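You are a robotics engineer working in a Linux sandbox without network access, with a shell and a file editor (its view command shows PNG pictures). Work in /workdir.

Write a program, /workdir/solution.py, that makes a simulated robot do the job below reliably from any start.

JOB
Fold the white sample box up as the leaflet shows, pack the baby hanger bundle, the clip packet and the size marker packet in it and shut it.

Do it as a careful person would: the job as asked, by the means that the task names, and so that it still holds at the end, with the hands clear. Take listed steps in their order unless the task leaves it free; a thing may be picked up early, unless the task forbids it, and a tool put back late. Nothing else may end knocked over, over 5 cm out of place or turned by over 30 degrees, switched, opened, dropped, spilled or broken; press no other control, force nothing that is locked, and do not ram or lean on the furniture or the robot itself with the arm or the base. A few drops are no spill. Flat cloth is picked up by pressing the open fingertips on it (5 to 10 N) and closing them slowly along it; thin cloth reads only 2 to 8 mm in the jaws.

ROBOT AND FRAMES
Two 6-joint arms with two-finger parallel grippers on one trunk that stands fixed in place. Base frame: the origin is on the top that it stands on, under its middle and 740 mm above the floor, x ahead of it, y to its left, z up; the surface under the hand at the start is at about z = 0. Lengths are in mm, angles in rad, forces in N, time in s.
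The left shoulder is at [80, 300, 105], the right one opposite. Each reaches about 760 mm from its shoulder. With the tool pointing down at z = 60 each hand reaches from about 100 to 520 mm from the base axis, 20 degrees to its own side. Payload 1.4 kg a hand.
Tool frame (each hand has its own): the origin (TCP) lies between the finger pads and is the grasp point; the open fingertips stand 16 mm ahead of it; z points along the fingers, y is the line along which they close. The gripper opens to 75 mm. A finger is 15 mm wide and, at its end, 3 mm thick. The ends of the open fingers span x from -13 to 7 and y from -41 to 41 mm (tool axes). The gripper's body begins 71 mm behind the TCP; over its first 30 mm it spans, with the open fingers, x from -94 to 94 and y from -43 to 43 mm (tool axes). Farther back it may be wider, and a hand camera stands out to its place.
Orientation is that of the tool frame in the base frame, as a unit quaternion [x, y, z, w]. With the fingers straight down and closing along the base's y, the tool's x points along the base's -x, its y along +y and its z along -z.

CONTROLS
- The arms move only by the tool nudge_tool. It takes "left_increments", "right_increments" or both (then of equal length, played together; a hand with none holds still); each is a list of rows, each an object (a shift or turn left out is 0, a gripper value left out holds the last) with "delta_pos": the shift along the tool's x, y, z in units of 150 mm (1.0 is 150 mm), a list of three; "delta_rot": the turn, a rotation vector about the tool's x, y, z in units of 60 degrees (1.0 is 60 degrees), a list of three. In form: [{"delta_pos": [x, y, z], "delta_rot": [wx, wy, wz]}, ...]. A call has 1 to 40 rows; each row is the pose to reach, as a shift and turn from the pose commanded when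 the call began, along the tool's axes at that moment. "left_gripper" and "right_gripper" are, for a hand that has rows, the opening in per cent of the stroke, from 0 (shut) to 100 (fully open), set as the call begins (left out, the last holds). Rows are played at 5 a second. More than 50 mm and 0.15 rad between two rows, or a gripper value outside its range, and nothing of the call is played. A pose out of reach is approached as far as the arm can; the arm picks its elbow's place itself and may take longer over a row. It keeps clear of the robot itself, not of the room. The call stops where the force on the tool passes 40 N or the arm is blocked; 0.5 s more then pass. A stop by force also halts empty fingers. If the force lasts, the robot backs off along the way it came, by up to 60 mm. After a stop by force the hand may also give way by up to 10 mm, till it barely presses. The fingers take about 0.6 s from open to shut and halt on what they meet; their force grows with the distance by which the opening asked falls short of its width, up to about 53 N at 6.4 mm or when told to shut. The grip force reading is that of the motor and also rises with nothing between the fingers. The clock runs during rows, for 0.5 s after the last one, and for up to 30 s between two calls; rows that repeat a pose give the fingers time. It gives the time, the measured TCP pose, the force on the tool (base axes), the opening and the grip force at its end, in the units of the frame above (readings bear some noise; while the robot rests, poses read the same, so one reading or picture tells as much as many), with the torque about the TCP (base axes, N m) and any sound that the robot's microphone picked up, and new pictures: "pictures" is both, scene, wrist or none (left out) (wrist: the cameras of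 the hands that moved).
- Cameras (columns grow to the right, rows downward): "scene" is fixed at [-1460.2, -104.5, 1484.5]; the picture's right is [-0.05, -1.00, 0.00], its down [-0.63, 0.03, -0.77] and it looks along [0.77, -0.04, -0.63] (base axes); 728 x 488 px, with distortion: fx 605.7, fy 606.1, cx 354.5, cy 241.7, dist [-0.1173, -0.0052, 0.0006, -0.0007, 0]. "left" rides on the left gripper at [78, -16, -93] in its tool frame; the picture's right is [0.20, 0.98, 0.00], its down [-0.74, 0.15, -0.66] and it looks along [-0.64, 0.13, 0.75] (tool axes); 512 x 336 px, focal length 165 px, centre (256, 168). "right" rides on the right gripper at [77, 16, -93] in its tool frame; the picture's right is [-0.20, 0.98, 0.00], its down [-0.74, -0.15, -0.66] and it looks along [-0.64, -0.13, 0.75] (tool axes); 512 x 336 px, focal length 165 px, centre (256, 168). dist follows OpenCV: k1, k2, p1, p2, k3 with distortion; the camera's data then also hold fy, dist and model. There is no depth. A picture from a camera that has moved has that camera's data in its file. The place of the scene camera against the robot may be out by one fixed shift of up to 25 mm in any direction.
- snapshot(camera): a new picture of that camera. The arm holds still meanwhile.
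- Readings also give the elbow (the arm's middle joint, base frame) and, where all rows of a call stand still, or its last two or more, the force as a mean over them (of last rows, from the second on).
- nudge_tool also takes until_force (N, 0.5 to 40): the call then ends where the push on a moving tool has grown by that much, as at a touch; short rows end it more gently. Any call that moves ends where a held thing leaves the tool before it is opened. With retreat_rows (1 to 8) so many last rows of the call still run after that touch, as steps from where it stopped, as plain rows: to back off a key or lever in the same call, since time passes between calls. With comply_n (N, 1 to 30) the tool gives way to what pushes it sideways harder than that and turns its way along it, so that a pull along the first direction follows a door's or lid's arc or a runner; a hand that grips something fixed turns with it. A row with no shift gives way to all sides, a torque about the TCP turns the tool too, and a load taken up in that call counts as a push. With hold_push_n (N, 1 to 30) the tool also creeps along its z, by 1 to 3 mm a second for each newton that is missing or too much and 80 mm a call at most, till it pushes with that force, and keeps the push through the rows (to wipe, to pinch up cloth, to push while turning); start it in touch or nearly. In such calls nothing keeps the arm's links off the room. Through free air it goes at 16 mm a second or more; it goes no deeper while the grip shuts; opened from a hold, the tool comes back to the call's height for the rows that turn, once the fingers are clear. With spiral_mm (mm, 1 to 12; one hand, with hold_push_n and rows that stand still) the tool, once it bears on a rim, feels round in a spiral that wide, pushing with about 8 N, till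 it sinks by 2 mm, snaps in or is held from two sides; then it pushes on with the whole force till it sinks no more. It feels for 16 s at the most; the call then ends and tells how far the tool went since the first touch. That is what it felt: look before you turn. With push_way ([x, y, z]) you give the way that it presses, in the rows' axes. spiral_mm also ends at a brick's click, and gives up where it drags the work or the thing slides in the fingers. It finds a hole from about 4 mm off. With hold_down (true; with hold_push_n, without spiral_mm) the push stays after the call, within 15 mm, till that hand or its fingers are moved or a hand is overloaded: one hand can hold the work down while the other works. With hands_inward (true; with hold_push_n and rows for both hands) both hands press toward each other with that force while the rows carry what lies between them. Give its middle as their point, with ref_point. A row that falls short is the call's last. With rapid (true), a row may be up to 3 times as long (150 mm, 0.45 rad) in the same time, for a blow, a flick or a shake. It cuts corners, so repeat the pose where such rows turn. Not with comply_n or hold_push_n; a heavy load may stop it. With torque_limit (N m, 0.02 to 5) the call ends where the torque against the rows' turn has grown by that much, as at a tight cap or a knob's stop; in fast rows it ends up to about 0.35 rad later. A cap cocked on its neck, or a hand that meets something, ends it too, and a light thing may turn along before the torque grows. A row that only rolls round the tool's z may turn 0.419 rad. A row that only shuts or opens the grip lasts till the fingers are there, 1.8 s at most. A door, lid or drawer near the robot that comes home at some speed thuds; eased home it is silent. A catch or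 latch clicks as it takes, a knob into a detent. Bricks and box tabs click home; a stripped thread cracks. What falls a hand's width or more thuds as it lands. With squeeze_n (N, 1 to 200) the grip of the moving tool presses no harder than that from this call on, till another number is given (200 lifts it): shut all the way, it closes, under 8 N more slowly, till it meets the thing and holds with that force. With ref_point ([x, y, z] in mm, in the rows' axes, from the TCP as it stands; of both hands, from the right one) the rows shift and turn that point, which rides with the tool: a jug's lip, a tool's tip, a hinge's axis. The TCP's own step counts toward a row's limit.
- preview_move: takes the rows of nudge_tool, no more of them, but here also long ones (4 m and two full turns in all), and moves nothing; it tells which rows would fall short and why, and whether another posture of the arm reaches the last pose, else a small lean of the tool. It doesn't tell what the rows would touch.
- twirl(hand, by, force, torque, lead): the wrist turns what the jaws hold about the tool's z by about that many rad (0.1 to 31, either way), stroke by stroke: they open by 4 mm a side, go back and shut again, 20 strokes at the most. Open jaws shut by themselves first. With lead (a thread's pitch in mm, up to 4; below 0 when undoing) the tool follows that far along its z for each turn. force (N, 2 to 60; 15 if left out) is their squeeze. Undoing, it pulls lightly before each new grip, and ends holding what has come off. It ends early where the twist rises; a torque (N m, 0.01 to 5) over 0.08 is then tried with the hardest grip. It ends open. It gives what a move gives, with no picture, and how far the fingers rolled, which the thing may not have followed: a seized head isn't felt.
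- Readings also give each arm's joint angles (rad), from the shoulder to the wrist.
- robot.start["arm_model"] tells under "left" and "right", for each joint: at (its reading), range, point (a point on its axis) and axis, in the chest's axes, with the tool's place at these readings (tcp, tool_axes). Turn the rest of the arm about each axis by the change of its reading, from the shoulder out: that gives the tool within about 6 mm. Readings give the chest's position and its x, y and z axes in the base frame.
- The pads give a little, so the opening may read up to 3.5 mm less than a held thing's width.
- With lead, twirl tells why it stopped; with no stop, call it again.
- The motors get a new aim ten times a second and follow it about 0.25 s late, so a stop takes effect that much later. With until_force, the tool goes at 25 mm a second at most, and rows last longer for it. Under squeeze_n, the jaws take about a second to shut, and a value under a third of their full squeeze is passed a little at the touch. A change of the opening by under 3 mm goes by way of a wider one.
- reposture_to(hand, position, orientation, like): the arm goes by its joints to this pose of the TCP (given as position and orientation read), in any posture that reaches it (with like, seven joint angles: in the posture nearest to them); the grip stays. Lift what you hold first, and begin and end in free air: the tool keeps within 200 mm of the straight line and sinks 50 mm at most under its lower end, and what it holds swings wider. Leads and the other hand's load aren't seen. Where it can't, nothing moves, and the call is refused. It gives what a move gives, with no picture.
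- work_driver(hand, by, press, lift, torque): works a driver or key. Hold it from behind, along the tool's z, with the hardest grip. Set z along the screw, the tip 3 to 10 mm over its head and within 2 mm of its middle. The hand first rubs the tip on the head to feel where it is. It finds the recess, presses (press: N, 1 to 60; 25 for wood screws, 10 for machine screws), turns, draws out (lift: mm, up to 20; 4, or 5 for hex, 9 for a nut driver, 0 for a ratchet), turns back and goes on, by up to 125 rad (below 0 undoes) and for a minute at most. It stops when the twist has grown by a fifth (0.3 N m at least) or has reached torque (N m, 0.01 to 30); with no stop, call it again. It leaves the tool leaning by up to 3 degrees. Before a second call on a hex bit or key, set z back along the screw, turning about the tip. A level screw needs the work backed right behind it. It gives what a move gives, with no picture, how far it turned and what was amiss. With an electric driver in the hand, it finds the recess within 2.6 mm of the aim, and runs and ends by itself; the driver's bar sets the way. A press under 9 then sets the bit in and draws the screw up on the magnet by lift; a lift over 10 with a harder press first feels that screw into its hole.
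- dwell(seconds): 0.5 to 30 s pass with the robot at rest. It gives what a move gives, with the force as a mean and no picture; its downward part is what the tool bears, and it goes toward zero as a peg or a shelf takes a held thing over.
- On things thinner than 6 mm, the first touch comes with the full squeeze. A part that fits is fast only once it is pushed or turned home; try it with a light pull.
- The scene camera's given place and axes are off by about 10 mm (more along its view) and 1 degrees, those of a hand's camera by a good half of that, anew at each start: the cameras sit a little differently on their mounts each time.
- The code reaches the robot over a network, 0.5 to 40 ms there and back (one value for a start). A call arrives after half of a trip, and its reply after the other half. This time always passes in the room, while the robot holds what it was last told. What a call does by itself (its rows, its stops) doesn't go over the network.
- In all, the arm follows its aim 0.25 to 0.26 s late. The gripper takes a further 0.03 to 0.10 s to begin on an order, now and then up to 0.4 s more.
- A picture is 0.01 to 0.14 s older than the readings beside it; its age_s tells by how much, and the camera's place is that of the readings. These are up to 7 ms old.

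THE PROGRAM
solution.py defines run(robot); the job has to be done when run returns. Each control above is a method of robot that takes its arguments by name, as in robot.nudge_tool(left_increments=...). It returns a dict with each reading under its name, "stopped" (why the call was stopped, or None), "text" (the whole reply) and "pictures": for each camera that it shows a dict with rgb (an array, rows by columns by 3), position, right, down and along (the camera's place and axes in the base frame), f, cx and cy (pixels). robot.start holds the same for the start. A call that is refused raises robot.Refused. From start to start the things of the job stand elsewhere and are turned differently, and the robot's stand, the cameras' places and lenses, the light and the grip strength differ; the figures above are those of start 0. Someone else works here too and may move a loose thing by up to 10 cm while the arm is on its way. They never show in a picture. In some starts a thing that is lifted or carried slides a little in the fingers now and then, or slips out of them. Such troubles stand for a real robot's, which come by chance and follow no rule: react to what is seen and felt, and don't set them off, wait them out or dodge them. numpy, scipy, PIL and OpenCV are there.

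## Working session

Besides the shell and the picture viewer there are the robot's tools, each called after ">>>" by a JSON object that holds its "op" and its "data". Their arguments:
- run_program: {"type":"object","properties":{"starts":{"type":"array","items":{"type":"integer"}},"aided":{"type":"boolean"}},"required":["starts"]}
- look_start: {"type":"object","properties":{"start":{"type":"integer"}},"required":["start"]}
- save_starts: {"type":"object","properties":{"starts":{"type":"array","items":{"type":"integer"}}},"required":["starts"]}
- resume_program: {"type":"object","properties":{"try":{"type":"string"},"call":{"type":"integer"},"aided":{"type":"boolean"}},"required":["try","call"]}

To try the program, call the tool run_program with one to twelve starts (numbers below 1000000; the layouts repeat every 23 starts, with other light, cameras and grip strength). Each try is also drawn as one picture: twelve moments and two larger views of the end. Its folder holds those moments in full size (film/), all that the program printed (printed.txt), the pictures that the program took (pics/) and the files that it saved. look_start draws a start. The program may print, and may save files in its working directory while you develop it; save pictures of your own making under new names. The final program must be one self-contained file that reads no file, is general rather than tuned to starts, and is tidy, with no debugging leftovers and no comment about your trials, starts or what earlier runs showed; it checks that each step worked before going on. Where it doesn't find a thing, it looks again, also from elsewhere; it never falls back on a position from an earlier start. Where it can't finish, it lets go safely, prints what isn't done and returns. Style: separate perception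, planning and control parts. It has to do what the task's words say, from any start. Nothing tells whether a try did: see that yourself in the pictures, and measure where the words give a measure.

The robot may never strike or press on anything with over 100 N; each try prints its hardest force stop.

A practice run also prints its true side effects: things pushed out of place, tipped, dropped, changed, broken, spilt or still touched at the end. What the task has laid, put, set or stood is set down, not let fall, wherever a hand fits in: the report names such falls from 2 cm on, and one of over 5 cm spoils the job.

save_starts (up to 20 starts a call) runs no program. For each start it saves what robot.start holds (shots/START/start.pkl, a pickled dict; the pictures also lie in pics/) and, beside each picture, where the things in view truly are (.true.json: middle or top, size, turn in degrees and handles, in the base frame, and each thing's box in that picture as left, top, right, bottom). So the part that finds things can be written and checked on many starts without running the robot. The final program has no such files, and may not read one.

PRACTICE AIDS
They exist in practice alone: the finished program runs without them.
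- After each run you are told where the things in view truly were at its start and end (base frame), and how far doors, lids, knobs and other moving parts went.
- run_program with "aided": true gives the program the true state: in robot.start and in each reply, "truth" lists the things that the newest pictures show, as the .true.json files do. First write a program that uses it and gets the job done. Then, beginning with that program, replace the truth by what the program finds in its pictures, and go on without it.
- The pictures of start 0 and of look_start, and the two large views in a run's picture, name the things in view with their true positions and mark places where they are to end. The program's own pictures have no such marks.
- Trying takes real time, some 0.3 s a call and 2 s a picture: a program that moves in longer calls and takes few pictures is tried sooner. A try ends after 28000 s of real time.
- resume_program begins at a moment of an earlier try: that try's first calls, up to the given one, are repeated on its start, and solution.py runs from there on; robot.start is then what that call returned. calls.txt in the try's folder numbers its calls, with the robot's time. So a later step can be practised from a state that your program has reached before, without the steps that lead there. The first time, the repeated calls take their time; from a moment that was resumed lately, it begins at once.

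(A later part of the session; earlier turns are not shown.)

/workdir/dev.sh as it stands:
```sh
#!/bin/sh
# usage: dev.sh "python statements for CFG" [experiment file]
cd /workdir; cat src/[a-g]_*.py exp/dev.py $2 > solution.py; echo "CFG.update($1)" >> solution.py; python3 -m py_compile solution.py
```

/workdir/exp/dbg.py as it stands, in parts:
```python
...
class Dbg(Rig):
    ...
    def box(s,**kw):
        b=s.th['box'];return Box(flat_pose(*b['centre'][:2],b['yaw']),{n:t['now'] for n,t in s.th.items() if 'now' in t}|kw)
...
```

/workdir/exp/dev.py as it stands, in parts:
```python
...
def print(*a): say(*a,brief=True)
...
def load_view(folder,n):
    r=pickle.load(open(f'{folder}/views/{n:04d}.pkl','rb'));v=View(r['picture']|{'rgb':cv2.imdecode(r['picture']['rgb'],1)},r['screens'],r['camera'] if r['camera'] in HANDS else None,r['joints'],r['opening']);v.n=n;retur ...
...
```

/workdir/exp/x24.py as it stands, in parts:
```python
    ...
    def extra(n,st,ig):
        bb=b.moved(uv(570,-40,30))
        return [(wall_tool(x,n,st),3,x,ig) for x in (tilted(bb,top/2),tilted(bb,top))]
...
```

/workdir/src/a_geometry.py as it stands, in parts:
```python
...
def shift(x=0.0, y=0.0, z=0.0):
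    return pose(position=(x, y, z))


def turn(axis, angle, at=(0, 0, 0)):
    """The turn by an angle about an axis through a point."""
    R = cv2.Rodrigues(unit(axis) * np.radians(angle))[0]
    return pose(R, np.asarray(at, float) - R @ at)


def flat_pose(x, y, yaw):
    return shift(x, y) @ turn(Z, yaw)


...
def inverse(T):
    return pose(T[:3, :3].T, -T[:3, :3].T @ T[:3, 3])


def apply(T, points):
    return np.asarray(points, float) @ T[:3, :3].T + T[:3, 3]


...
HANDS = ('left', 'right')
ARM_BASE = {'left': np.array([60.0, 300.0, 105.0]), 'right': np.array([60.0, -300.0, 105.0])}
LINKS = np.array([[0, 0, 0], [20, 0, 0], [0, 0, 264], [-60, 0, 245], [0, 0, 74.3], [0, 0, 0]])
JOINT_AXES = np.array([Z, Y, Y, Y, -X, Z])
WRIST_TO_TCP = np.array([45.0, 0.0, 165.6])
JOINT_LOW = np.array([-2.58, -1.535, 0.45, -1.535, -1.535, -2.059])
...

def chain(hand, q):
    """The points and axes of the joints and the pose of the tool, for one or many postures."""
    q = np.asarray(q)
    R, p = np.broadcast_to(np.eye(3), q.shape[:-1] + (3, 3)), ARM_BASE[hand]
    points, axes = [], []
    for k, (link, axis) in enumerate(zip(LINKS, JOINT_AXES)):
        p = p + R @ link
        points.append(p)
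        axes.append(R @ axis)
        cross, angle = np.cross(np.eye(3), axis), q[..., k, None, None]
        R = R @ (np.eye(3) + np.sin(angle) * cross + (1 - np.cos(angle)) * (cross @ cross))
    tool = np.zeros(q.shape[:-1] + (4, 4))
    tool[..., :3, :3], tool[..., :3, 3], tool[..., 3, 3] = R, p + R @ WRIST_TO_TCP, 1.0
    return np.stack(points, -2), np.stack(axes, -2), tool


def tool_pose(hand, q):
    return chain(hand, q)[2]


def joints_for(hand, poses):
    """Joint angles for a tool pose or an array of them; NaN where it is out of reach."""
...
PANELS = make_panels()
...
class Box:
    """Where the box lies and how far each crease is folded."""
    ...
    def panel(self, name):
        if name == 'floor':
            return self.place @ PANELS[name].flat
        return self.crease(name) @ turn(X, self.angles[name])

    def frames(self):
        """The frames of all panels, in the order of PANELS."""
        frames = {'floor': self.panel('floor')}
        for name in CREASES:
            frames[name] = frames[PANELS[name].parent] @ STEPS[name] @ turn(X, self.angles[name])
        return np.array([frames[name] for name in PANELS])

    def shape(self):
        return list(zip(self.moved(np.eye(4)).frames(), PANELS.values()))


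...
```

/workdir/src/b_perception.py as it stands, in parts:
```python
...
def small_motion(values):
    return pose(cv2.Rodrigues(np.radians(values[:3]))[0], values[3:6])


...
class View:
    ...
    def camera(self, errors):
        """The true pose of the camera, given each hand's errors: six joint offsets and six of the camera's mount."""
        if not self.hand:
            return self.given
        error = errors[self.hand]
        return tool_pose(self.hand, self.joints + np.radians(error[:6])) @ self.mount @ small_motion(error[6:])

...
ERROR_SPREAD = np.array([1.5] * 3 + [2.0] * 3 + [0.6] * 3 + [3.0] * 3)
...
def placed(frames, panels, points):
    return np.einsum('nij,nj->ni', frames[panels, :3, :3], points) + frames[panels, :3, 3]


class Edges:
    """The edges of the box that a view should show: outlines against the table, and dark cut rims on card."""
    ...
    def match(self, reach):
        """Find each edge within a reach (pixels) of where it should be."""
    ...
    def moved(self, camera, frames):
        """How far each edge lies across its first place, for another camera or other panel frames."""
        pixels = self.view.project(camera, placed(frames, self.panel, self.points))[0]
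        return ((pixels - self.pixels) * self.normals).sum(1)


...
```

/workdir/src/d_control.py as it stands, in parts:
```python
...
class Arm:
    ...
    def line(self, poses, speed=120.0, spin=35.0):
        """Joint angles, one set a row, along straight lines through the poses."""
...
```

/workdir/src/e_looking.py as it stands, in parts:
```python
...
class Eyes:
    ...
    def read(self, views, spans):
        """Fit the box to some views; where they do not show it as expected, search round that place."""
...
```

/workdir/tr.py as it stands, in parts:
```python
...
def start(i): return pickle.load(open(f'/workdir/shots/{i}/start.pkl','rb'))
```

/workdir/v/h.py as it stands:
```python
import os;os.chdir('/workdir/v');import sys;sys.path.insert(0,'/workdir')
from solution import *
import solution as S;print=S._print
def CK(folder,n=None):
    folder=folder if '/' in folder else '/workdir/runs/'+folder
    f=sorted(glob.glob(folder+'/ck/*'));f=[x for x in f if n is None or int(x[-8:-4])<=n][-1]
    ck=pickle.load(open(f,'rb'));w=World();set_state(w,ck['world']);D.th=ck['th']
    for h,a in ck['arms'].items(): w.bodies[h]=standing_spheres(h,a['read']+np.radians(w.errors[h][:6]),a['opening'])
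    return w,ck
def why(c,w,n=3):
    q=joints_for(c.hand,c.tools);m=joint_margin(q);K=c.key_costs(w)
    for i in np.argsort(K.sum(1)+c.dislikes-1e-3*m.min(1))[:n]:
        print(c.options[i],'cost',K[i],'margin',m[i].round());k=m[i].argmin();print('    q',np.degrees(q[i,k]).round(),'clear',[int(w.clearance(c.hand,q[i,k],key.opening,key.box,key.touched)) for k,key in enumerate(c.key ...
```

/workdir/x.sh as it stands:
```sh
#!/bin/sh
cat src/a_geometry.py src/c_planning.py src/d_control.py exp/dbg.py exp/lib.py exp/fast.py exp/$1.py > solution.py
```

```bash
cd /workdir && cut -c1-210 runs/057_start12/full.txt | head -150
```

```text
1 == 0 find the box and the things t1
3   r:travel:1605 tip[42 41 123] e[0 -1 -1]0d F[2 -3 3] g74.9 (449 -12 53)
5   r:travel:1605 tip[-138 -39 123] e[-2 0 -1]1d F[0 -1 0] g74.9 
7   r:travel:1605 tip[-303 21 123] e[-1 6 -1]1d F[2 2 -2] g74.9 
9   l:travel:1605 tip[520 406 123] e[-1 3 -1]1d F[2 -3 2] g75.2 
11   l:travel:1605 tip[365 328 123] e[-1 4 -1]1d F[0 -4 2] g75.2 
13   l:travel:1605 tip[195 366 124] e[0 2 0]1d F[-3 -4 2] g75.2 
15  leaflet (518 294 -34) (512 290 -34)
15  before right err(3.4 -5.2 -0.6) 
16   r:travel:1605 tip[-96 25 74] e[-2 0 -1]1d F[-1 0 1] g74.9 
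18   r:travel:1605 tip[-95 25 74] e[-1 0 -1]0d F[-1 0 2] g74.9 
20   r:travel:1605 tip[-141 7 93] e[1 1 1]0d F[-1 -3 1] g74.9 
22   r:travel:1605 tip[7 48 76] e[-2 0 -2]1d F[-2 -4 1] g74.9 
24   r:travel:1605 tip[-13 28 92] e[-1 1 -2]1d F[2 4 -1] g74.9 
26   r:travel:1605 tip[-14 29 92] e[-1 2 -1]1d F[1 4 -1] g74.9 
28   r:travel:1605 tip[-14 29 92] e[-1 2 -1]1d F[1 4 0] g74.9 
30   r:travel:1605 tip[-14 29 93] e[-1 2 -1]1d F[1 2 -1] g74.9 
32   r:travel:1605 tip[1 54 104] e[0 0 0]0d F[-1 4 -2] g74.9 
34   r:travel:1605 tip[-9 -30 50] e[0 1 0]0d F[1 4 0] g74.9 
35  calibrated [-0.  -0.3  1.  -2.6 -0.5  2.6 -0.3  0.1  0.1  3.1  2.7  4.2] err(5.5 -4.0 -0.1) 
36   r:travel:1605 tip[-300 16 123] e[2 1 -1]1d F[0 -1 -2] g74.9 
36  before left err(5.5 -4.0 -0.1) 
37   l:travel:1605 tip[78 135 76] e[0 3 1]1d F[0 -1 2] g75.2 
39   l:travel:1605 tip[25 192 111] e[0 3 -6]1d F[-3 -4 0] g75.2 
41   l:travel:1605 tip[43 118 71] e[1 1 3]1d F[5 10 -3] g75.2 
43   l:travel:1605 tip[45 48 153] e[0 1 -14]2d F[1 -1 -2] g75.2 
45   l:travel:1605 tip[87 60 96] e[0 1 1]0d F[4 6 -2] g75.2 
47   l:travel:1605 tip[127 239 165] e[1 1 -4]1d F[-1 -6 3] g75.2 
49   l:travel:1605 tip[72 186 104] e[-1 3 -7]1d F[-5 -6 2] g75.2 
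51   l:travel:1605 tip[72 325 157] e[0 2 -4]1d F[1 0 -4] g75.2 
52  calibrated [ 1.1 -0.3  1.1 -2.6 -0.5  2.6 -0.3  0.1  0.1  3.1  2.7  4.2] [ 1.5  0.6  0.4  1.2 -0.5 -0.2  0.7  0.1 -0.2  1.5  0.8  8.9] err(9.9 -0.8 1.0) 
53   l:travel:1605 tip[522 406 122] e[0 3 -1]1d F[4 -3 2] g75.2 
53  leaflet (502 302 -32) (512 290 -34)
53    spot baby hanger bundle True (76 219 51) err(1.7 8.4 2.1)
53    spot clip packet True (-1 442 -19) err(-11.7 6.0 2.4)
53    spot size marker packet True (773 -20 44) err(-15.6 4.0 2.7)
53 == 1 make room for the box t101
53  > rest left
54   l:travel:1605 tip[520 407 122] e[-2 4 -2]1d F[2 -3 1] g75.2 
54  > drag right size marker packet
54    choice 0.8 (array([-165.1,  -40.6,    0. ]), 30, 0)
55   r:travel:1605 tip[-42 -319 80] e[0 2 3]1d F[-1 10 -3] g74.9 
56    check size marker packet (770 -19 44) err(-16.0 1.0 2.7)
57   r:drag:2053 tip[-41 -317 21] e[-1 2 4]1d F[0 0 2] g0.0 
58   r:drag:2054 tip[-166 -221 20] e[6 -9 3]2d F[1 -7 4] g0.0 
59   r:drag:2056 tip[-172 -217 78] e[0 -5 1]1d F[1 0 -1] g0.0 
60   r:drag:2057 tip[-173 -212 77] e[0 -1 0]0d F[0 -2 -1] g74.7 
61    check size marker packet (693 -141 35) err(-11.9 0.3 1.5)
61  > rest left
62   l:travel:1605 tip[519 408 122] e[-2 4 -2]1d F[2 -2 1] g75.2 
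62  > transfer right size marker packet 
62    choice 0.3 (Style(along=0, lean=-12, flip=1), 11)
63   r:travel:1605 tip[-153 -229 82] e[0 0 2]1d F[3 8 -3] g67.6 
64    check size marker packet (695 -139 35) err(-14.2 1.9 1.5)
65   r:transfer:2024 tip[-151 -231 5] e[0 1 2]0d F[0 0 1] g67.6 
66   r:transfer:2025 tip[-151 -232 4] e[1 0 2]0d F[-1 0 4] g38.6 
67   r:transfer:2032 tip[-150 -229 73] e[2 2 -7]1d F[0 1 -2] g38.6 
69   r:travel:1605 tip[258 227 81] e[0 -1 1]0d F[-6 -1 -2] g38.6 
70   r:transfer:2038 tip[257 227 4] e[-2 0 2]1d F[1 0 6] g38.6 
71   r:transfer:2039 tip[258 227 3] e[0 0 0]0d F[-1 -1 2] g51.8 
72   r:transfer:2040 tip[261 227 75] e[2 0 -5]0d F[2 -1 -2] g51.8 
73   r:transfer:2041 tip[258 227 77] e[-1 -1 -3]1d F[-1 0 -3] g75.0 
74    check size marker packet (196 219 -30) err(4.3 -5.3 1.4)
74  > rest left
75   l:travel:1605 tip[518 408 122] e[-3 5 -2]1d F[1 -1 0] g75.2 
75 == 2 fold the sides up t166
75    choice 0.2 Style(along=0, lean=0, flip=1)
75    choice 0.2 Style(along=0, lean=0, flip=0)
75  > stroke left side 60
75    choice 0.2 Style(along=0, lean=0, flip=1)
76   r:travel:1605 tip[-134 -2 23] e[0 2 -1]0d F[0 -4 0] g70.9 
77    read [77] agree 0.95/81 doubt x0.3 y1.7 w0.2 err(9.9 -2.0 1.0)  cpu0.1
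78   r:stroke:1830 tip[-134 0 1] e[0 3 0]0d F[0 -1 2] g70.9 
79   r:stroke:1834 tip[-134 -1 -3] e[0 0 0]0d F[0 -1 5] g70.6 
79 trying again, as a move was stopped: stopped in row 2 (right hand): the force on the tool passed its limit at 40 N (the readings are from after the stop); the commanded pose is now the measured one
79  > back_off left
79  > back_off right
80   r:back_off:1797 tip[-133 -1 -2] e[2 0 0]0d F[1 1 2] g74.1 
81   r:back_off:1799 tip[-136 -3 66] e[1 -2 -1]0d F[1 0 -3] g74.6 
82    read [82] agree 0.95/91 doubt x0.8 y1.5 w0.3 ls3.5 err(8.9 1.2 1.1)  cpu0.6
83   r:travel:1605 tip[-50 35 59] e[-2 1 0]1d F[3 -3 1] g74.6 
84    read [82, 84] agree 0.77/228 doubt x0.3 y0.6 w0.1 ls1.6 err(8.1 6.3 1.4) ls0-4 cpu1.5
84 BAD look err(8.1 6.3 1.4) ls0-4
84  > stroke left side 60
84    choice 0.2 Style(along=0, lean=0, flip=1)
85   r:travel:1605 tip[-144 1 22] e[-1 0 -1]1d F[2 4 -1] g70.7 
86    read [86] agree 0.95/74 doubt x0.3 y1.8 w0.2 err(9.6 -2.4 0.9)  cpu0.1
87   r:stroke:1830 tip[-143 3 1] e[0 3 0]1d F[0 0 2] g70.7 
88   r:stroke:1834 tip[-145 2 -4] e[-1 2 -5]1d F[3 -1 20] g69.9 
89   r:stroke:1841 tip[-141 2 -3] e[0 0 0]0d F[-1 0 4] g63.1 (449 -14 53)
89 trying again, as a move was stopped: stopped in row 3 (right hand): the force on the tool passed its limit at 40 N (the readings are from after the stop); the commanded pose is now the measured one
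89  > back_off left
89  > back_off right
90   r:back_off:1797 tip[-144 2 -3] e[-2 0 0]1d F[-1 0 2] g75.1 (449 -12 53)
91   r:back_off:1799 tip[-145 -1 66] e[0 -2 -1]1d F[2 1 -1] g75.2 
92    read [92] agree 0.95/79 doubt x0.7 y1.6 w0.3 ls3.5 err(9.9 -0.4 1.3)  cpu0.7
93   r:travel:1605 tip[30 -11 86] e[-4 5 -3]1d F[-2 5 -2] g75.2 
94    read [92, 94] agree 0.96/179 doubt x0.5 y0.6 w0.2 ls1.0 err(10.6 -1.5 1.5) ls0-3 cpu1.3
95   r:travel:1605 tip[-34 -29 55] e[-2 2 -1]1d F[-4 5 -1] g75.2 
96    read [92, 94, 96] agree 0.69/313 doubt x0.3 y0.5 w0.1 ls0.9 err(9.3 3.4 1.9) ls0-5 cpu2.3
96 BAD look err(9.3 3.4 1.9) ls0-5
96  > stroke left side 60
96    choice 0.2 Style(along=0, lean=0, flip=1)
97   r:travel:1605 tip[-145 -1 22] e[-1 -1 -1]1d F[0 -5 0] g70.0 
98    read [98] agree 0.96/72 doubt x0.3 y1.9 w0.2 err(9.4 0.2 0.9)  cpu0.1
99   r:stroke:1830 tip[-145 2 1] e[-1 2 -1]1d F[1 0 2] g70.0 
100   r:stroke:1834 tip[-147 1 -4] e[-3 0 -5]1d F[1 0 23] g70.1 
101   r:stroke:1834 tip[-147 0 -4] e[-3 0 -5]2d F[2 -2 24] g70.0 
102   r:stroke:1841 tip[-138 1 -4] e[-2 0 -5]1d F[0 -1 21] g52.8 (450 -15 53)
103   r:stroke:1844 tip[-132 1 9] e[0 0 -5]1d F[-2 1 18] g50.0 (450 -16 53) ls=22
104   r:stroke:1847 tip[-120 1 8] e[6 0 -12]2d F[-2 2 12] g27.4  ls=2
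105   r:stroke:1847 tip[-109 2 -2] e[4 1 -17]3d F[-2 2 16] g0.0 
106   r:stroke:1852 tip[-110 0 0] e[-4 -1 -3]2d F[0 -2 7] g0.0  ls=6
107   r:stroke:1854 tip[-99 1 3] e[8 3 -1]2d F[3 3 0] g23.8 (450 -25 52)
108   r:stroke:1855 tip[-99 -4 79] e[3 -3 -1]1d F[-1 -1 -2] g24.3 (451 -26 52)
109    read [109] agree 0.94/78 doubt x1.1 y1.5 w0.4 ls3.4 err(8.6 2.6 1.1) ls7-5 cpu0.8
110   r:travel:1605 tip[-46 41 147] e[-1 2 0]1d F[2 -1 2] g24.3 
111    read [109, 111] agree 0.90/237 doubt x0.5 y0.5 w0.1 ls1.7 err(9.3 -4.7 0.9) ls7-3 cpu1.6
111 BAD look err(9.3 -4.7 0.9) ls7-3
111  > stroke left side 60
111    choice 0.2 Style(along=0, lean=0, flip=1)
112   r:travel:1605 tip[-147 1 31] e[0 0 -1]1d F[-1 -1 2] g74.9 
113    read [113] agree 0.96/69 doubt x0.7 y3.0 w0.3 err(10.1 2.9 1.4)  cpu0.1
113 trying again, as the box is not where it was
113  > back_off left
113  > back_off right
114   r:back_off:1797 tip[-147 1 31] e[-1 1 -1]1d F[-1 0 1] g74.9 
115   r:back_off:1799 tip[-147 -2 100] e[-1 -2 -2]1d F[-1 0 -3] g74.9 
116    read [116] agree 0.94/81 doubt x0.5 y1.8 w0.3 ls6.9 err(10.3 2.8 1.3)  cpu0.7
117   r:travel:1605 tip[-27 -46 90] e[0 0 -2]1d F[-3 3 -1] g74.9 
118    read [116, 118] agree 0.80/233 doubt x0.4 y0.7 w0.2 ls1.5 err(10.3 3.2 1.5) ls7+3 cpu1.5
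119   r:travel:1605 tip[-10 62 61] e[-1 1 -2]1d F[0 -1 1] g74.9 
120    read [116, 118, 120] agree 0.81/314 doubt x0.4 y0.5 w0.1 ls0.9 err(10.3 2.9 1.5) ls7+3 llw0+3 lfe0-3 cpu2.1
120 BAD look err(10.3 2.9 1.5) ls7+3 llw0+3 lfe0-3
120  > stroke left side 60
120    choice 0.2 Style(along=0, lean=0, flip=1)
121   r:travel:1605 tip[-145 2 31] e[1 2 -1]1d F[0 0 2] g74.9 
122    read [122] agree 0.95/70 doubt x0.7 y2.3 w0.3 err(9.7 -0.0 1.0)  cpu0.1
123   r:stroke:1830 tip[-146 3 2] e[0 3 -1]1d F[1 -1 3] g74.9 
124   r:stroke:1834 tip[-148 2 -2] e[-2 1 -5]1d F[0 0 21] g74.8  ls=4
125   r:stroke:1841 tip[-135 -1 -3] e[1 2 -5]1d F[0 -1 18] g52.4 (450 -27 51)
126   r:stroke:1844 tip[-132 -1 8] e[3 1 -5]1d F[-2 2 17] g52.3  ls=23
127   r:stroke:1847 tip[-126 -1 16] e[3 1 -4]2d F[-2 1 22] g52.3  ls=43
128   r:stroke:1847 tip[-118 2 23] e[4 2 -3]2d F[-3 2 22] g51.9 (450 -27 52) ls=63
130   r:stroke:1854 tip[-122 0 35] e[0 0 0]0d F[1 -2 5] g74.5 (450 -28 51) ls=32
130 trying again, as a move was stopped: stopped in row 2 (right hand): the force on the tool passed its limit at 40 N (the readings are from after the stop); the commanded pose is now the measured one
130  > back_off left
130  > back_off right
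131   r:back_off:1797 tip[-122 0 35] e[1 -1 0]0d F[1 -1 2] g74.2 
132   r:back_off:1799 tip[-122 0 36] e[1 -1 0]0d F[0 -1 3] g74.3 
```

```bash
cd /workdir && ls shots | head -50 | tr '\n' ' '; ls shots/0 shots/0/pics; cat > v/t.py <<'E'
import cv2,numpy as np,glob
ims=[]
for s in [0,1,2,3,12,35]:
    f=glob.glob(f'/workdir/shots/{s}/pics/*right.png')[0]
    im=cv2.imread(f)[150:336,130:400]
    im=cv2.resize(im,None,fx=2,fy=2,interpolation=cv2.INTER_CUBIC)
    for x in range(0,540,54): cv2.line(im,(x,0),(x,372),(0,255,255),1)
    for y in range(0,372,54): cv2.line(im,(0,y),(540,y),(0,255,255),1)
    ims.append(im)
cv2.imwrite('/workdir/v/a.png',np.vstack([np.hstack(ims[:3]),np.hstack(ims[3:])]))
E
python3 v/t.py; cat a3.py | head -80
```

```text
0 1 10 11 12 13 14 15 16 17 18 19 2 20 21 22 23 24 25 26 27 28 29 3 30 31 32 33 34 35 36 37 38 39 4 5 6 7 8 9 shots/0:
pics
start.pkl

shots/0/pics:
000_left.json
000_left.png
000_left.true.json
000_right.json
000_right.png
000_right.true.json
000_scene.json
000_scene.png
000_scene.true.json
import pickle,cv2,sys
sys.path.insert(0,'exp');from core import *
from scipy.optimize import least_squares
from scipy.ndimage import map_coordinates
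V=np.array([[0,-212.8],[44,-212.8],[47,-215.7],[78,-215.7],[81,-212.8],[106.3,-212.8],[109.3,-150.1],[114.3,-148.4],[158,-148.4],[168,-128.3],[168,-88.2],[169.9,-88.2],[169.9,88.2],[168,88.2],[168,128.3],[158,148.4],[114.3,148.4],[107.9,155.9],[121.2,159.5],[135.8,173.5],[147.6,191.6],[157.4,211.2],[157.4,297.1],[106.6,317.1],[102.3,324.7],[90.8,373.1],[0,373.1]])
segs=[(i,i+1) for i in range(len(V)-1) if i not in(1,3,6,10,12,16,23)]
P=[];N=[]
for i,j in segs:
    n=max(2,int(np.linalg.norm(V[i]-V[j])/4));d=(V[j]-V[i])/np.linalg.norm(V[j]-V[i])
    for s in(1,-1):
        for t in (np.arange(n)+1)/(n+1): p=V[i]*(1-t)+V[j]*t;P.append((p[0]*s,p[1],3));N.append((d[1]*s,-d[0],0))
P=np.array(P);N=np.array(N);f=164.8
def pr(C,P):
    q=app(inv(C),P);return q[:,:2]/q[:,2:]*f+(255.5,167.5),q[:,2]
def d6(x): return pose(Rot.from_rotvec(x[:3]/200).as_matrix(),x[3:6])
def match(C,im,rng):
    u,z=pr(C,P);tt=pr(C,P+np.cross(N,Z))[0]-u;n=np.c_[tt[:,1],-tt[:,0]];n/=np.linalg.norm(n,axis=1)[:,None]
    n*=np.sign(((pr(C,P+N)[0]-u)*n).sum(1))[:,None]
    ss=np.arange(-rng-2,rng+2.01,.25);q=u[:,None]+ss[None,:,None]*n[:,None]
    gr=map_coordinates(im.mean(2),[q[...,1],q[...,0]],order=3,cval=0);bl=map_coordinates(im[...,2]-im[...,0],[q[...,1],q[...,0]],order=1)
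    G=gr[:,4:-12]-gr[:,12:-4];m=G.argmax(1);r=np.arange(len(u))
    ok=(z>20)&(G.max(1)>30)&(bl[r,m+16]>8)&(u[:,0]>5)&(u[:,0]<505)&(u[:,1]>5)&(u[:,1]<330)
    return P[ok],u[ok]+ss[m+8][ok,None]*n[ok],n[ok]
def fk(h,q,frames=False):
    T=shift(60,300 if h=='left' else -300,105);F=[]
    for M,ax,a in ((np.eye(4),Z,q[0]),(shift(20),Y,q[1]),(shift(z=264),Y,q[2]),(shift(-60,0,245),Y,q[3]),(shift(z=74.3),-X,q[4]),(np.eye(4),Z,q[5])):
        T=T@M;F.append((T[:3,3].copy(),T[:3,:3]@ax));T=T@pose(rot(ax,a))
    T=T@shift(45,0,165.6)
    return (T,F) if frames else T
if __name__=='__main__':
  for run in ('012_start12','012_start13','012_start35'):
    L=pickle.load(open(f'runs/{run}/log.pkl','rb'))[:26];b=L[0]['truth']['box'];B=pose(rot(Z,rad(b['yaw'])),(*b['centre'][:2],0))
    D=[]
    for e in L:
        p=e['pics']['right'];C0=pose(Rot.from_matrix(np.stack([p['right'],p['down'],p['along']],1)).as_matrix(),p['position']);C=inv(B)@C0;im=p['rgb'].astype(float)
        for rng in (18,12,8,5,3,2):
            p3,u,n=match(C,im,rng)
            r=least_squares(lambda x:np.r_[((pr(C@d6(x),p3)[0]-u)*n).sum(1),x*.05],np.zeros(6),loss='soft_l1',f_scale=.3,max_nfev=20);C=C@d6(r.x)
        sd=np.sqrt(np.diag(np.linalg.inv(r.jac.T@r.jac)))*.3
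        q=ik('right',e['meas']['right']);D.append(dict(q=q,C=B@C,M=inv(e['meas']['right'])@C0,sd=sd,n=len(u),qc=ik('right',e.get('cmd',e['meas']['right'])),qj=e['last']['right_joint angles'],obs=(p3,u,n),B=B,res=np.median(abs(r.fun[:-6]))))
    print(run,[(d['n'],round(d['sd'].max(),1),round(d['res'],2)) for d in D].__repr__().replace('np.float64',''));pickle.dump(D,open(f'v/{run}.pkl','wb'))
    print(np.abs(fk('right',D[0]['q'])-L[0]['meas']['right']).max(), np.array([d['M'][:3,3] for d in D]).std(0))
```

View /workdir/v/a.png

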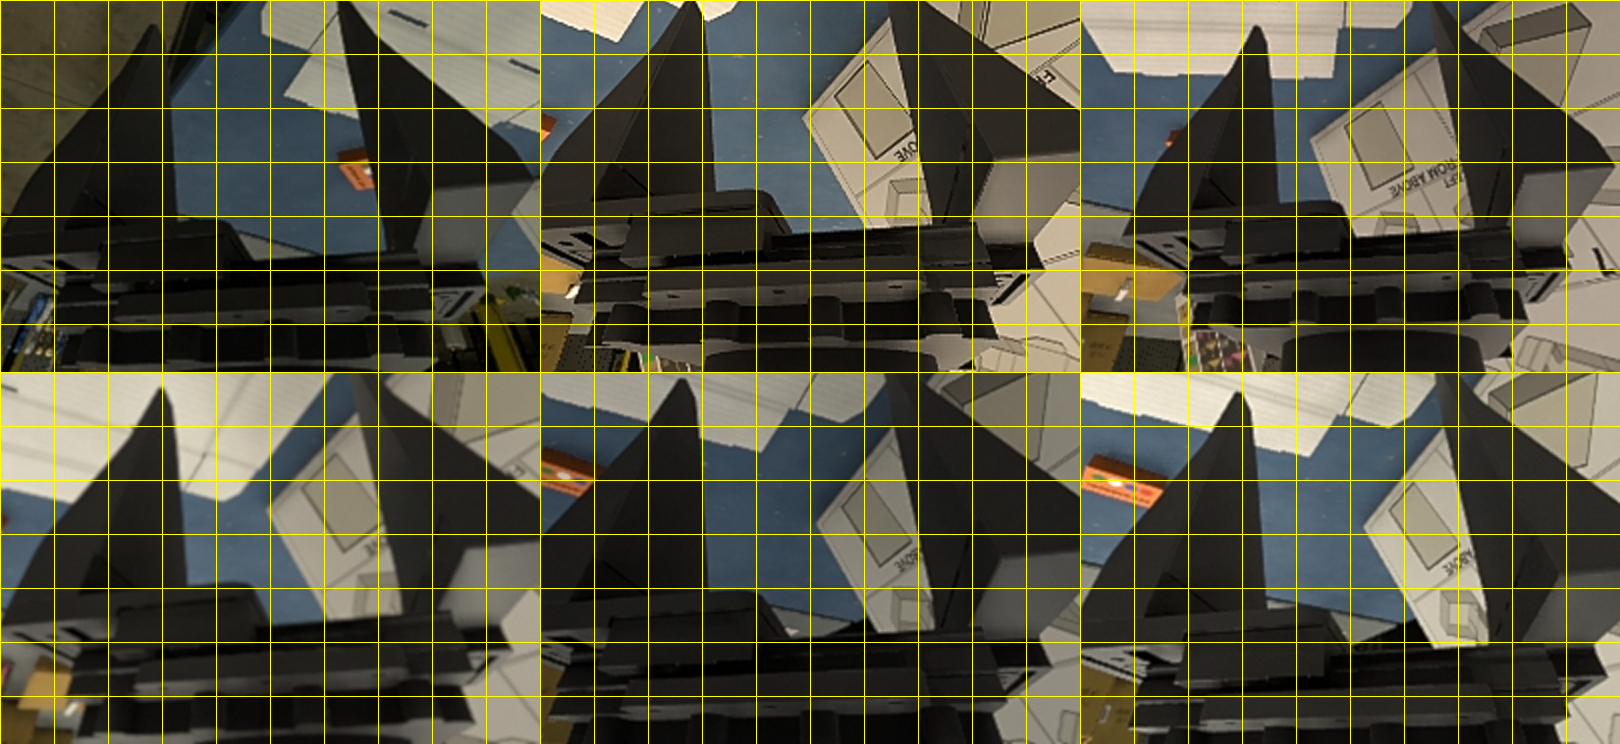

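```bash
cd /workdir && export OPENBLAS_NUM_THREADS=1 && ls runs/056_start12/views runs/056_start6/views 2>/dev/null | wc -l; for s in 12 2 8; do ls runs/057_start$s/views | wc -l; done; cat > v/cal.py <<'E'
from scipy.optimize import least_squares
def tbox(th):
    b=th['box'];return Box(flat_pose(*b['centre'][:2],b['yaw']),{n:t['now'] for n,t in th.items() if 'now' in t and n in PANELS})
def observe(folder):
    w,ck=CK(folder);out=[]
    folder='/workdir/runs/'+folder
    for f in sorted(glob.glob(folder+'/views/*')):
        n=int(f[-8:-4]);r=pickle.load(open(f,'rb'))
        if r['camera']=='scene' or 'box' not in r['th'] or r['th']['box'].get('tilt'): continue
        v=load_view(folder,n);box=tbox(r['th']);fr=box.frames();C=v.camera(w.errors)@np.eye(4)
        C=inverse(w0(w,folder))@C
        for reach in (14,9,5,3,2):
            e=Edges(v,C,fr,w.leaflet).match(reach)
            if e.found.sum()<25: break
            J=np.array([(e.moved(C@small_motion(d),fr)-e.moved(C,fr))/.01 for d in .01*np.eye(6)]).T;s=np.zeros(6)
            for k in range(6):
                W=e.found*e.weights/(1+((J@s-e.misses)/max(.5,reach/(1.5+k)))**2)**2
                H=J.T@(J*W[:,None])+np.diag([.1]*3+[.01]*3);s=np.linalg.solve(H,J.T@(W*e.misses))
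            C=C@small_motion(s)
        else:
            ok=e.found&(np.abs(J@s-e.misses)<1.2)&e.outline
            if ok.sum()<25: continue
            out.append(dict(n=n,hand=v.hand,q=v.joints,mount=v.mount,f=v.focal,c=v.centre,P=placed(fr,e.panel,e.points)[ok],px=(e.pixels+e.misses[:,None]*e.normals)[ok],N=e.normals[ok],w=e.weights[ok],C=C,B=box.place,flat=max(abs(a) for a in box.angles.values())<2,res=np.sqrt(np.mean((J@s-e.misses)[ok]**2)),panel=e.panel[ok]))
    return out
def w0(w,folder):
    w1,ck=CK(folder,60);return w1.box.place@inverse(tbox(ck['th']).place)
E
cat v/h.py v/cal.py - > v/t.py <<'E'
for s in ('057_start12','057_start2','057_start8'):
    o=observe(s);pickle.dump(o,open(f'/workdir/v/obs_{s}.pkl','wb'));print(s,len(o),np.median([x['res'] for x in o]),np.median([len(x['P']) for x in o]))
E
time python3 - < v/t.py
```

```text
0
55
177
213
057_start12 51 0.156813960740964 95.0
057_start2 169 0.2822209250394524 104.0Traceback (most recent call last):
  File "<stdin>", line 41, in <module>
  File "<stdin>", line 24, in observe
  File "<stdin>", line 39, in w0
AttributeError: 'NoneType' object has no attribute 'place'

real	0m26.919s
user	0m25.675s
sys	0m0.423s
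```

```bash
cd /workdir && export OPENBLAS_NUM_THREADS=1 && python3 - <<'E'
s=open('v/cal.py').read()
s=s.replace("w1,ck=CK(folder,60);return","w1,ck=CK(folder,int(sorted(glob.glob(folder+'/ck/*'))[1][-8:-4]));return")
s+='''
def cam(o,x,extra=None):
    q=o['q']+np.radians(x[:6])
    if extra: q=q+np.radians(extra(o,x[12:]))
    return tool_pose(o['hand'],q)@o['mount']@small_motion(x[6:12])
def resid(o,C,df=0,dc=(0,0),k=0,bias=0):
    l=apply(inverse(C),o['P']);u=l[:,:2]/l[:,2:];u=u*(1+k*(u**2).sum(1,keepdims=True))
    return (((u*(o['f']+df)+o['c']+dc-o['px'])*o['N']).sum(1)+bias)*np.sqrt(o['w'])
'''
open('v/cal.py','w').write(s)
E
cat v/h.py v/cal.py - > v/t.py <<'E'
np.set_printoptions(precision=2)
s='057_start8';o=observe(s);pickle.dump(o,open(f'/workdir/v/obs_{s}.pkl','wb'))
for s in ('057_start12','057_start2','057_start8'):
    O=pickle.load(open(f'/workdir/v/obs_{s}.pkl','rb'));w,ck=CK(s)
    for hand in HANDS:
        o=[x for x in O if x['hand']==hand and x['flat']] 
        o2=[x for x in O if x['hand']==hand][::2]
        print(s,hand,len(o),'used  ',w.errors[hand],'own res %.2f'%np.median([x['res'] for x in o]))
        for name,oo in (('flat',o),('all',o2)):
          if name=='all' and hand=='left': continue
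          for n in (12,17):
            def f(x):
                e=np.r_[x,np.zeros(5)][12:]
                return np.concatenate([resid(v,cam(v,x),e[0],e[1:3],e[3]/100,e[4]) for v in oo]+[x[:12]/ERROR_SPREAD*.3,x[12:]*.05])
            r=least_squares(f,np.zeros(n),loss='soft_l1',f_scale=.5)
            print('   ',name,len(oo),r.x,'rms %.2f'%np.sqrt(np.mean(r.fun**2)))
E
time python3 - < v/t.py
```

```text
Still running in the background as job /tmp/bash_jobs.1000/9bd20cfcc087 (pid 8242).
```

```bash
cat /tmp/bash_jobs.1000/9bd20cfcc087/stdout; top -bn1 | head -15
```

```text
top - 02:21:41 up  8:13,  0 users,  load average: 1.03, 0.97, 0.75
Tasks: 74 total, 2 running, 72 sleep, 0 d-sleep, 0 stopped, 0 zombie
%Cpu(s): 50.0 us,  2.4 sy,  0.0 ni, 47.6 id,  0.0 wa,  0.0 hi,  0.0 si,  0.0 st 
MiB Mem :   3987.3 total,   3717.5 free,    329.9 used,    127.6 buff/cache     
MiB Swap:      0.0 total,      0.0 free,      0.0 used.   3657.3 avail Mem 

  PID USER      PR  NI    VIRT    RES    SHR S  %CPU  %MEM     TIME+ COMMAND
 8246 agent     20   0  467492 122456  57148 R  98.7   3.0   9:29.65 python3.13
 8262 agent     20   0    8484   5548   3292 R   4.9   0.1   0:00.01 top
    1 root      10 -10   68636  14204   9972 S   0.0   0.3   1:28.56 process_a+
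    2 root      20   0       0      0      0 S   0.0   0.0   0:00.01 kthreadd
    3 root      20   0       0      0      0 S   0.0   0.0   0:00.00 pool_work+
    4 root       0 -20       0      0      0 I   0.0   0.0   0:00.00 kworker/R+
    5 root       0 -20       0      0      0 I   0.0   0.0   0:00.00 kworker/R+
    6 root       0 -20       0      0      0 I   0.0   0.0   0:00.00 kworker/R+
```

```bash
kill -- -$(cat /tmp/bash_jobs.1000/9bd20cfcc087/pid); cd /workdir && export OPENBLAS_NUM_THREADS=1 && python3 - <<'E'
s=open('src/a_geometry.py').read()
old=s[s.index("def chain(hand, q):"):s.index("def tool_pose(hand, q):")]
new='''def chain(hand, q):
    """The points and axes of the joints and the pose of the tool, for one or many postures."""
    angles = np.asarray(q)[..., None, None]
    steps = np.zeros(angles.shape[:-2] + (4, 4))
    steps[..., :3, :3] = np.eye(3) + np.sin(angles) * JOINT_CROSS + (1 - np.cos(angles)) * (JOINT_CROSS @ JOINT_CROSS)
    steps[..., :3, 3], steps[..., 3, 3] = LINKS, 1.0
    steps[..., 0, :3, 3] = ARM_BASE[hand]
    for k in range(1, 6):
        steps[..., k, :, :] = steps[..., k - 1, :, :] @ steps[..., k, :, :]
    axes = (steps[..., :3, :3] @ JOINT_AXES[..., None])[..., 0]
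    return steps[..., :3, 3], axes, steps[..., 5, :, :] @ shift(*WRIST_TO_TCP)


'''
s=s.replace(old,new).replace("WRIST_TO_TCP = np","JOINT_CROSS = np.cross(np.eye(3), JOINT_AXES[:, None])\nWRIST_TO_TCP = np")
open('src/a_geometry.py','w').write(s)
s=open('v/cal.py').read()
s+='''
def gn(f,x,it=5,sc=.5):
    for _ in range(it):
        r=f(x);J=np.array([(f(x+d)-r)/.01 for d in .01*np.eye(len(x))]).T;W=1/np.sqrt(1+(r/sc)**2)
        x=x-np.linalg.solve(J.T@(J*W[:,None]),J.T@(W*r))
    return x,f(x)
'''
open('v/cal.py','w').write(s)
E
cp solution.py v/old_solution.py; ./dev.sh "last=3" ; cat v/h.py v/cal.py - > v/t.py <<'E'
np.set_printoptions(precision=2)
import old_solution as OS
q=np.random.rand(5,6);print([np.abs(a-b).max() for a,b in zip(chain('left',q),OS.chain('left',q))])
for s in ('057_start12','057_start2','057_start8'):
    O=pickle.load(open(f'/workdir/v/obs_{s}.pkl','rb'));w,ck=CK(s)
    for hand in HANDS:
        o=[x for x in O if x['hand']==hand and x['flat']] 
        o2=[x for x in O if x['hand']==hand][::2]
        print(s,hand,len(o),'used  ',w.errors[hand],'own res %.2f'%np.median([x['res'] for x in o]))
        for name,oo in (('flat',o),('all',o2)):
          if name=='all' and hand=='left': continue
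          for n in (12,17):
            def f(x):
                e=np.r_[x,np.zeros(5)][12:]
                return np.concatenate([resid(v,cam(v,x),e[0],e[1:3],e[3]/100,e[4]) for v in oo]+[x[:12]/ERROR_SPREAD*.3,x[12:]*.05])
            x,r=gn(f,np.zeros(n))
            print('   ',name,len(oo),x,'rms %.2f'%np.sqrt(np.mean(r**2)))
E
sed -i 's#^import os;os.chdir(./workdir/v.);import sys;#import os;os.chdir("/workdir/v");import sys;sys.path.insert(0,"/workdir/v");#' v/t.py; time timeout 300 python3 -u - < v/t.py
```

```text
[np.float64(0.0), np.float64(0.0), np.float64(0.0)]
057_start12 left 10 used   [ 1.5  0.6  0.4  1.2 -0.5 -0.2  0.7  0.1 -0.2  1.5  0.8  8.9] own res 0.21
    flat 10 [ 0.9  0.7  0.2  1.  -0.7  1.7  0.7  0.9 -1.6  0.8  0.1 10.7] rms 1.11
    flat 10 [ 1.   0.5  0.7  0.7 -0.7  1.8  1.1  1.  -1.7  1.  -0.8 12.8 -1.2 -0.1 -2.3 -0.3  0.6] rms 1.03
057_start12 right 24 used   [ 1.1 -0.3  1.1 -2.6 -0.5  2.6 -0.3  0.1  0.1  3.1  2.7  4.2] own res 0.16
    flat 24 [-0.4 -0.8  1.6 -2.4 -1.  -2.3 -0.2 -2.9  3.7 11.5  4.8  2.8] rms 1.77
    flat 24 [-0.3 -0.8  1.6 -2.4 -1.  -2.2 -0.3 -2.8  3.7 10.2  5.6  0.6  1.7 -1.   1.4  0.1 -0.4] rms 1.64
    all 21 [ -0.4  -0.9   1.6  -2.5  -1.1 -31.7  -0.2 -22.1  25.9  69.8  16.1  12.3] rms 1.83
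    all 21 [ -0.4  -0.8   1.7  -2.6  -1.  -18.6  -0.3 -13.6  16.   44.9   8.3   1.1   2.4  -0.5   0.8   0.7  -0.6] rms 1.40
057_start2 left 10 used   [-1.2  1.1 -0.3 -2.9  0.6  0.6 -0.6 -0.2 -0.1 -0.2  6.1 -5.3] own res 0.17
    flat 10 [-1.3  1.1 -0.2 -2.8  0.9 -1.4 -0.6 -1.4  1.   3.7  7.  -6.6] rms 1.15
    flat 10 [-1.3  1.1 -0.2 -2.8  0.9 -1.5 -0.7 -1.4  1.   4.7  6.5 -7.   0.3  0.6 -0.2  0.1 -0.3] rms 1.11
057_start2 right 25 used   [ -0.7  -0.9   0.9  -0.9  -0.6   1.5   0.5  -0.4   0.1  -3.2  -1.9 -12.8] own res 0.14
    flat 25 [ -0.1  -0.7   1.5  -1.8  -0.6  36.8   0.4  22.5 -26.6 -82.   19.5   1.6] rms 3.49
    flat 25 [ -0.1  -0.7   1.6  -2.   -0.6  22.8   0.5  13.3 -16.1 -51.5   7.8  -8.8   0.7   0.5  -0.4  -0.2  -0.4] rms 1.54
    all 80 [   0.1   -0.3    1.    -1.7   -0.9   93.4    0.3   59.3  -69.3 -124.9  108.4   79.3] rms 3.78
    all 80 [  -0.1   -0.2    0.3   -1.1   -0.6   72.9    0.2   46.3  -54.  -114.4   -0.1  -18.6  -15.5  -13.7   22.9   -0.5   -0.2] rms 62.91
057_start8 left 10 used   [ 1.6  0.4  1.9  3.  -1.4 -2.9 -0.4 -0.  -0.4  0.4  2.6 -3.4] own res 0.15
    flat 10 [ 2.   1.   1.2  2.3 -1.8 -3.1 -0.4  0.  -0.2 -1.4  1.3 -3.9] rms 1.48
    flat 10 [ 1.9  1.3  0.4  3.  -1.6 -2.6 -0.7  0.  -0.7 -6.5  1.7 -7.   4.2 -3.8  1.6 -1.  -0.3] rms 1.21
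057_start8 right 30 used   [-0.7 -1.5  1.4  0.3  3.8  1.   0.4  0.2 -0.1  3.3 -4.2 -6.8] own res 0.14
    flat 30 [ -0.8  -0.2  -0.3   0.6   3.7 -35.9   0.5 -24.5  27.9  85.8  12.5   7.6] rms 2.20
    flat 30 [ -1.   -0.4  -0.4   0.8   3.6 -36.    0.9 -24.3  28.   83.7  10.4  12.7  -5.5  -0.9  -2.3  -0.3   2.3] rms 2.10
    all 100 [ -1.1  -0.1  -0.2   0.7   3.6 -24.    0.4 -16.6  18.9  61.2   3.2  -0.5] rms 2.24
    all 100 [ -1.1  -0.   -0.5   0.9   3.6 -35.6   0.2 -24.3  27.6  85.2  11.9   5.6   1.7  -1.2   0.9  -0.3   0.4] rms 2.53
real	0m16.222s
user	0m15.790s
sys	0m0.230s
```

```bash
cd /workdir && export OPENBLAS_NUM_THREADS=1 && sed -i "s#^import os;os.chdir('/workdir/v');import sys;#import os;os.chdir('/workdir/v');import sys;sys.path.insert(0,'/workdir/v');#" v/h.py && cat >> v/cal.py <<'E'
def grav(hand,q):
    p,a,T=chain(hand,q)
    masses=[(1,(p[1]+p[2])/2,1.5),(2,(p[2]+p[3])/2,1.0),(3,(p[3]+p[4])/2,.47),(4,p[4]+20*a[5],.4),(5,p[5]+70*a[5],.7)]
    return np.array([sum(np.cross(c-p[j],-9.81*m*Z)@a[j] for k,c,m in masses if k>=j)/1000 for j in range(6)])
def chain2(hand,q,dl):
    T=shift(*ARM_BASE[hand])@small_motion(np.r_[dl[0:2],0,dl[2:5]])
    L=LINKS.astype(float).copy();L[1,0]+=dl[5];L[2,2]+=dl[6];L[3,2]+=dl[7];L[4,2]+=dl[8]
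    for k in range(6): T=T@shift(*L[k])@turn(JOINT_AXES[k],np.degrees(q[k]))
    return T@shift(*WRIST_TO_TCP)
E
cat v/h.py v/cal.py - > v/t.py <<'E'
np.set_printoptions(precision=2)
for s in ('057_start12','057_start2','057_start8'):
    O=pickle.load(open(f'/workdir/v/obs_{s}.pkl','rb'));w,ck=CK(s)
    oo=[x for x in O if x['hand']=='right' and x['res']<.35][:70]
    for o in oo: o['g']=grav('right',o['q'])
    print(s,len(oo))
    for name,n in (('base',0),('grav',5),('sign',5),('links',9),('sin',12),('gain',6)):
            def f(x):
                e=x[11:];R=[]
                for v in oo:
                    dq=np.r_[x[:5],0]
                    if name=='grav': dq[1:]+=e*v['g'][1:]
                    if name=='sign': dq[1:]+=e*np.tanh(v['g'][1:]/.05)
                    if name=='sin': dq+=e[:6]*np.sin(v['q'])+e[6:]*np.cos(v['q'])
                    if name=='gain': dq+=e*v['q']
                    q=v['q']+np.radians(dq);T=chain2('right',q,e) if name=='links' else tool_pose('right',q)
                    R.append(resid(v,T@v['mount']@small_motion(x[5:11])))
                return np.concatenate(R+[x*.05])
            x,r=gn(f,np.zeros(11+n),4)
            print('   ',name,x,'rms %.2f med %.2f'%(np.sqrt(np.mean(r**2)),np.median(abs(r))))
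E
time timeout 500 python3 -u - < v/t.py
```

```text
057_start12 40
    base [-0.42 -0.66  1.45 -2.26 -1.01 -0.25 -1.28  1.9   6.5   4.54  2.79] rms 1.85 med 0.81
    grav [-0.37 -1.66  3.16 -2.41 -0.97 -0.3  -1.45  1.92  6.78  5.44  2.26  0.12 -0.24  1.06 -0.62  0.  ] rms 1.53 med 0.64
    sign [-0.38 -1.3   0.85 -2.39 -1.02 -0.21 -1.33  1.98  6.42  4.87  2.56  0.5   0.85  0.19 -0.01  0.  ] rms 1.73 med 0.84
    links [ 0.24 -0.35  0.83 -2.55 -0.7  -0.3  -2.02  2.21  9.56  1.68  5.92 -0.21 -0.04 -6.02 -2.26 -4.4  -3.04 -0.37  0.53 -7.09] rms 0.81 med 0.50
    sin [-0.63  0.39  1.45 -5.62 -0.84 -0.23 -1.55  2.05  7.56  4.28  3.8   0.14  0.28  0.38  2.73 -0.14 -0.17  0.39 -1.62  0.45  3.26 -0.22 -0.25] rms 1.62 med 0.69
    gain [-0.3  -1.12  2.75  0.47 -1.   -0.18 -1.38  1.93  7.    4.68  3.53  0.23  0.32 -0.55 -2.06 -0.03 -0.11] rms 1.66 med 0.74
057_start2 70
    base [  0.17  -0.42   1.17  -1.77  -0.81   0.5   -1.55   1.33  -0.16  -1.37 -16.7 ] rms 1.84 med 0.89
    grav [  0.22  -0.61   1.64  -1.32  -0.87   0.58  -1.58   1.4   -0.05  -1.85 -15.76   0.04  -0.17   0.69   0.11   0.  ] rms 1.76 med 0.83
    sign [  0.24  -0.19   0.59  -1.74  -0.88   0.52  -1.57   1.41  -0.16  -1.08 -16.8   -0.19   0.59   0.12  -0.09   0.  ] rms 1.81 med 0.90
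    links [  0.13   0.68   0.11  -1.39  -1.08   0.36  -1.48   1.35  -0.41  -3.32 -15.38   0.18  -0.76  -2.6    1.11  -6.39  -2.28   2.38   0.52  -3.59] rms 1.57 med 0.74
    sin [  0.4    1.5   -0.03  -3.27  -1.13   0.64  -1.64   1.62   0.14  -2.11 -15.25   0.35   0.31   0.83   1.52  -0.03  -0.36  -0.04  -2.12  -0.31   1.77   0.19  -0.35] rms 1.63 med 0.86
    gain [  0.32  -0.54   0.67  -0.52  -0.94   0.58  -1.57   1.47  -0.15  -2.09 -15.5    0.17   0.42   0.1   -0.7    0.02  -0.26] rms 1.67 med 0.87
057_start8 70
    base [-1.01 -0.42 -0.21  0.88  3.67  0.31 -0.97  0.76  8.98 -4.83 -5.5 ] rms 2.19 med 1.21
    grav [-0.91  0.23 -0.64  0.74  3.52  0.45 -0.9   0.89  8.72 -3.85 -6.25 -0.09  0.09  0.28 -0.72  0.  ] rms 2.03 med 1.07
    sign [-0.96 -0.16 -0.16  0.98  3.58  0.41 -0.96  0.82  9.17 -4.52 -5.56 -0.16 -0.16  0.16 -0.04  0.  ] rms 2.13 med 1.13
    links [-0.74  0.17  0.25  0.72  3.6   0.32 -0.78  0.99  6.54 -2.36 -9.54 -0.19 -0.49  5.01 -4.2  -7.57 -1.46  2.87  0.16 -1.54] rms 1.55 med 0.76
    sin [-0.38  0.21 -0.24  0.64  3.28  0.62 -0.95  0.95  8.71 -2.51 -6.81 -0.51 -1.39 -0.13 -0.25  0.19 -0.12 -1.    0.25  0.49  0.7   0.27 -0.2 ] rms 1.86 med 0.96
    gain [-1.37  0.47  0.32  1.41  3.53  0.57 -0.85  0.88  8.25 -2.49 -7.12 -0.87 -1.34 -0.41 -0.68  0.17  0.  ] rms 1.86 med 0.97
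real	0m32.032s
user	0m31.759s
sys	0m0.131s
```

```bash
cd /workdir && export OPENBLAS_NUM_THREADS=1 && cat v/h.py v/cal.py - > v/t.py <<'E'
np.set_printoptions(precision=2)
for s in ('057_start12','057_start2','057_start8'):
    w,ck=CK(s,5);w,ck=CK(s,int(sorted(glob.glob('/workdir/runs/'+s+'/ck/*'))[1][-8:-4]));print({k:(v.get('centre'),v.get('size')) for k,v in ck['th'].items() if k in('box','clip packet')})
L=pickle.load(open('/workdir/runs/012_start12/log.pkl','rb'))[:26]
for e in L[::4]: print(np.degrees(joints_for('right',e['meas']['right'])),np.degrees(joints_for('right',e['meas']['right'])-e['last']['right_joint angles']))
st=pickle.load(open('/workdir/shots/2/start.pkl','rb'));print(st['arm_model']['right']);print(st['chest position'],st['chest axes'])
E
time timeout 500 python3 -u - < v/t.py
```

```text
{'box': ([320.0, -315.0, 2.0], [223.0, 183.0, 3.0]), 'clip packet': ([310.0, 314.0, 9.0], [85.0, 45.0, 17.0])}
{'box': ([309.0, -381.0, 2.0], [223.0, 183.0, 3.0]), 'clip packet': ([361.0, 214.0, 9.0], [85.0, 45.0, 17.0])}
{'box': ([287.0, -386.0, 2.0], [223.0, 183.0, 3.0]), 'clip packet': ([458.0, 125.0, 9.0], [85.0, 45.0, 17.0])}Traceback (most recent call last):
  File "<stdin>", line 67, in <module>
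ValueError: operands could not be broadcast together with shapes (6,) (7,) 

real	0m1.389s
user	0m0.864s
sys	0m0.232s
```

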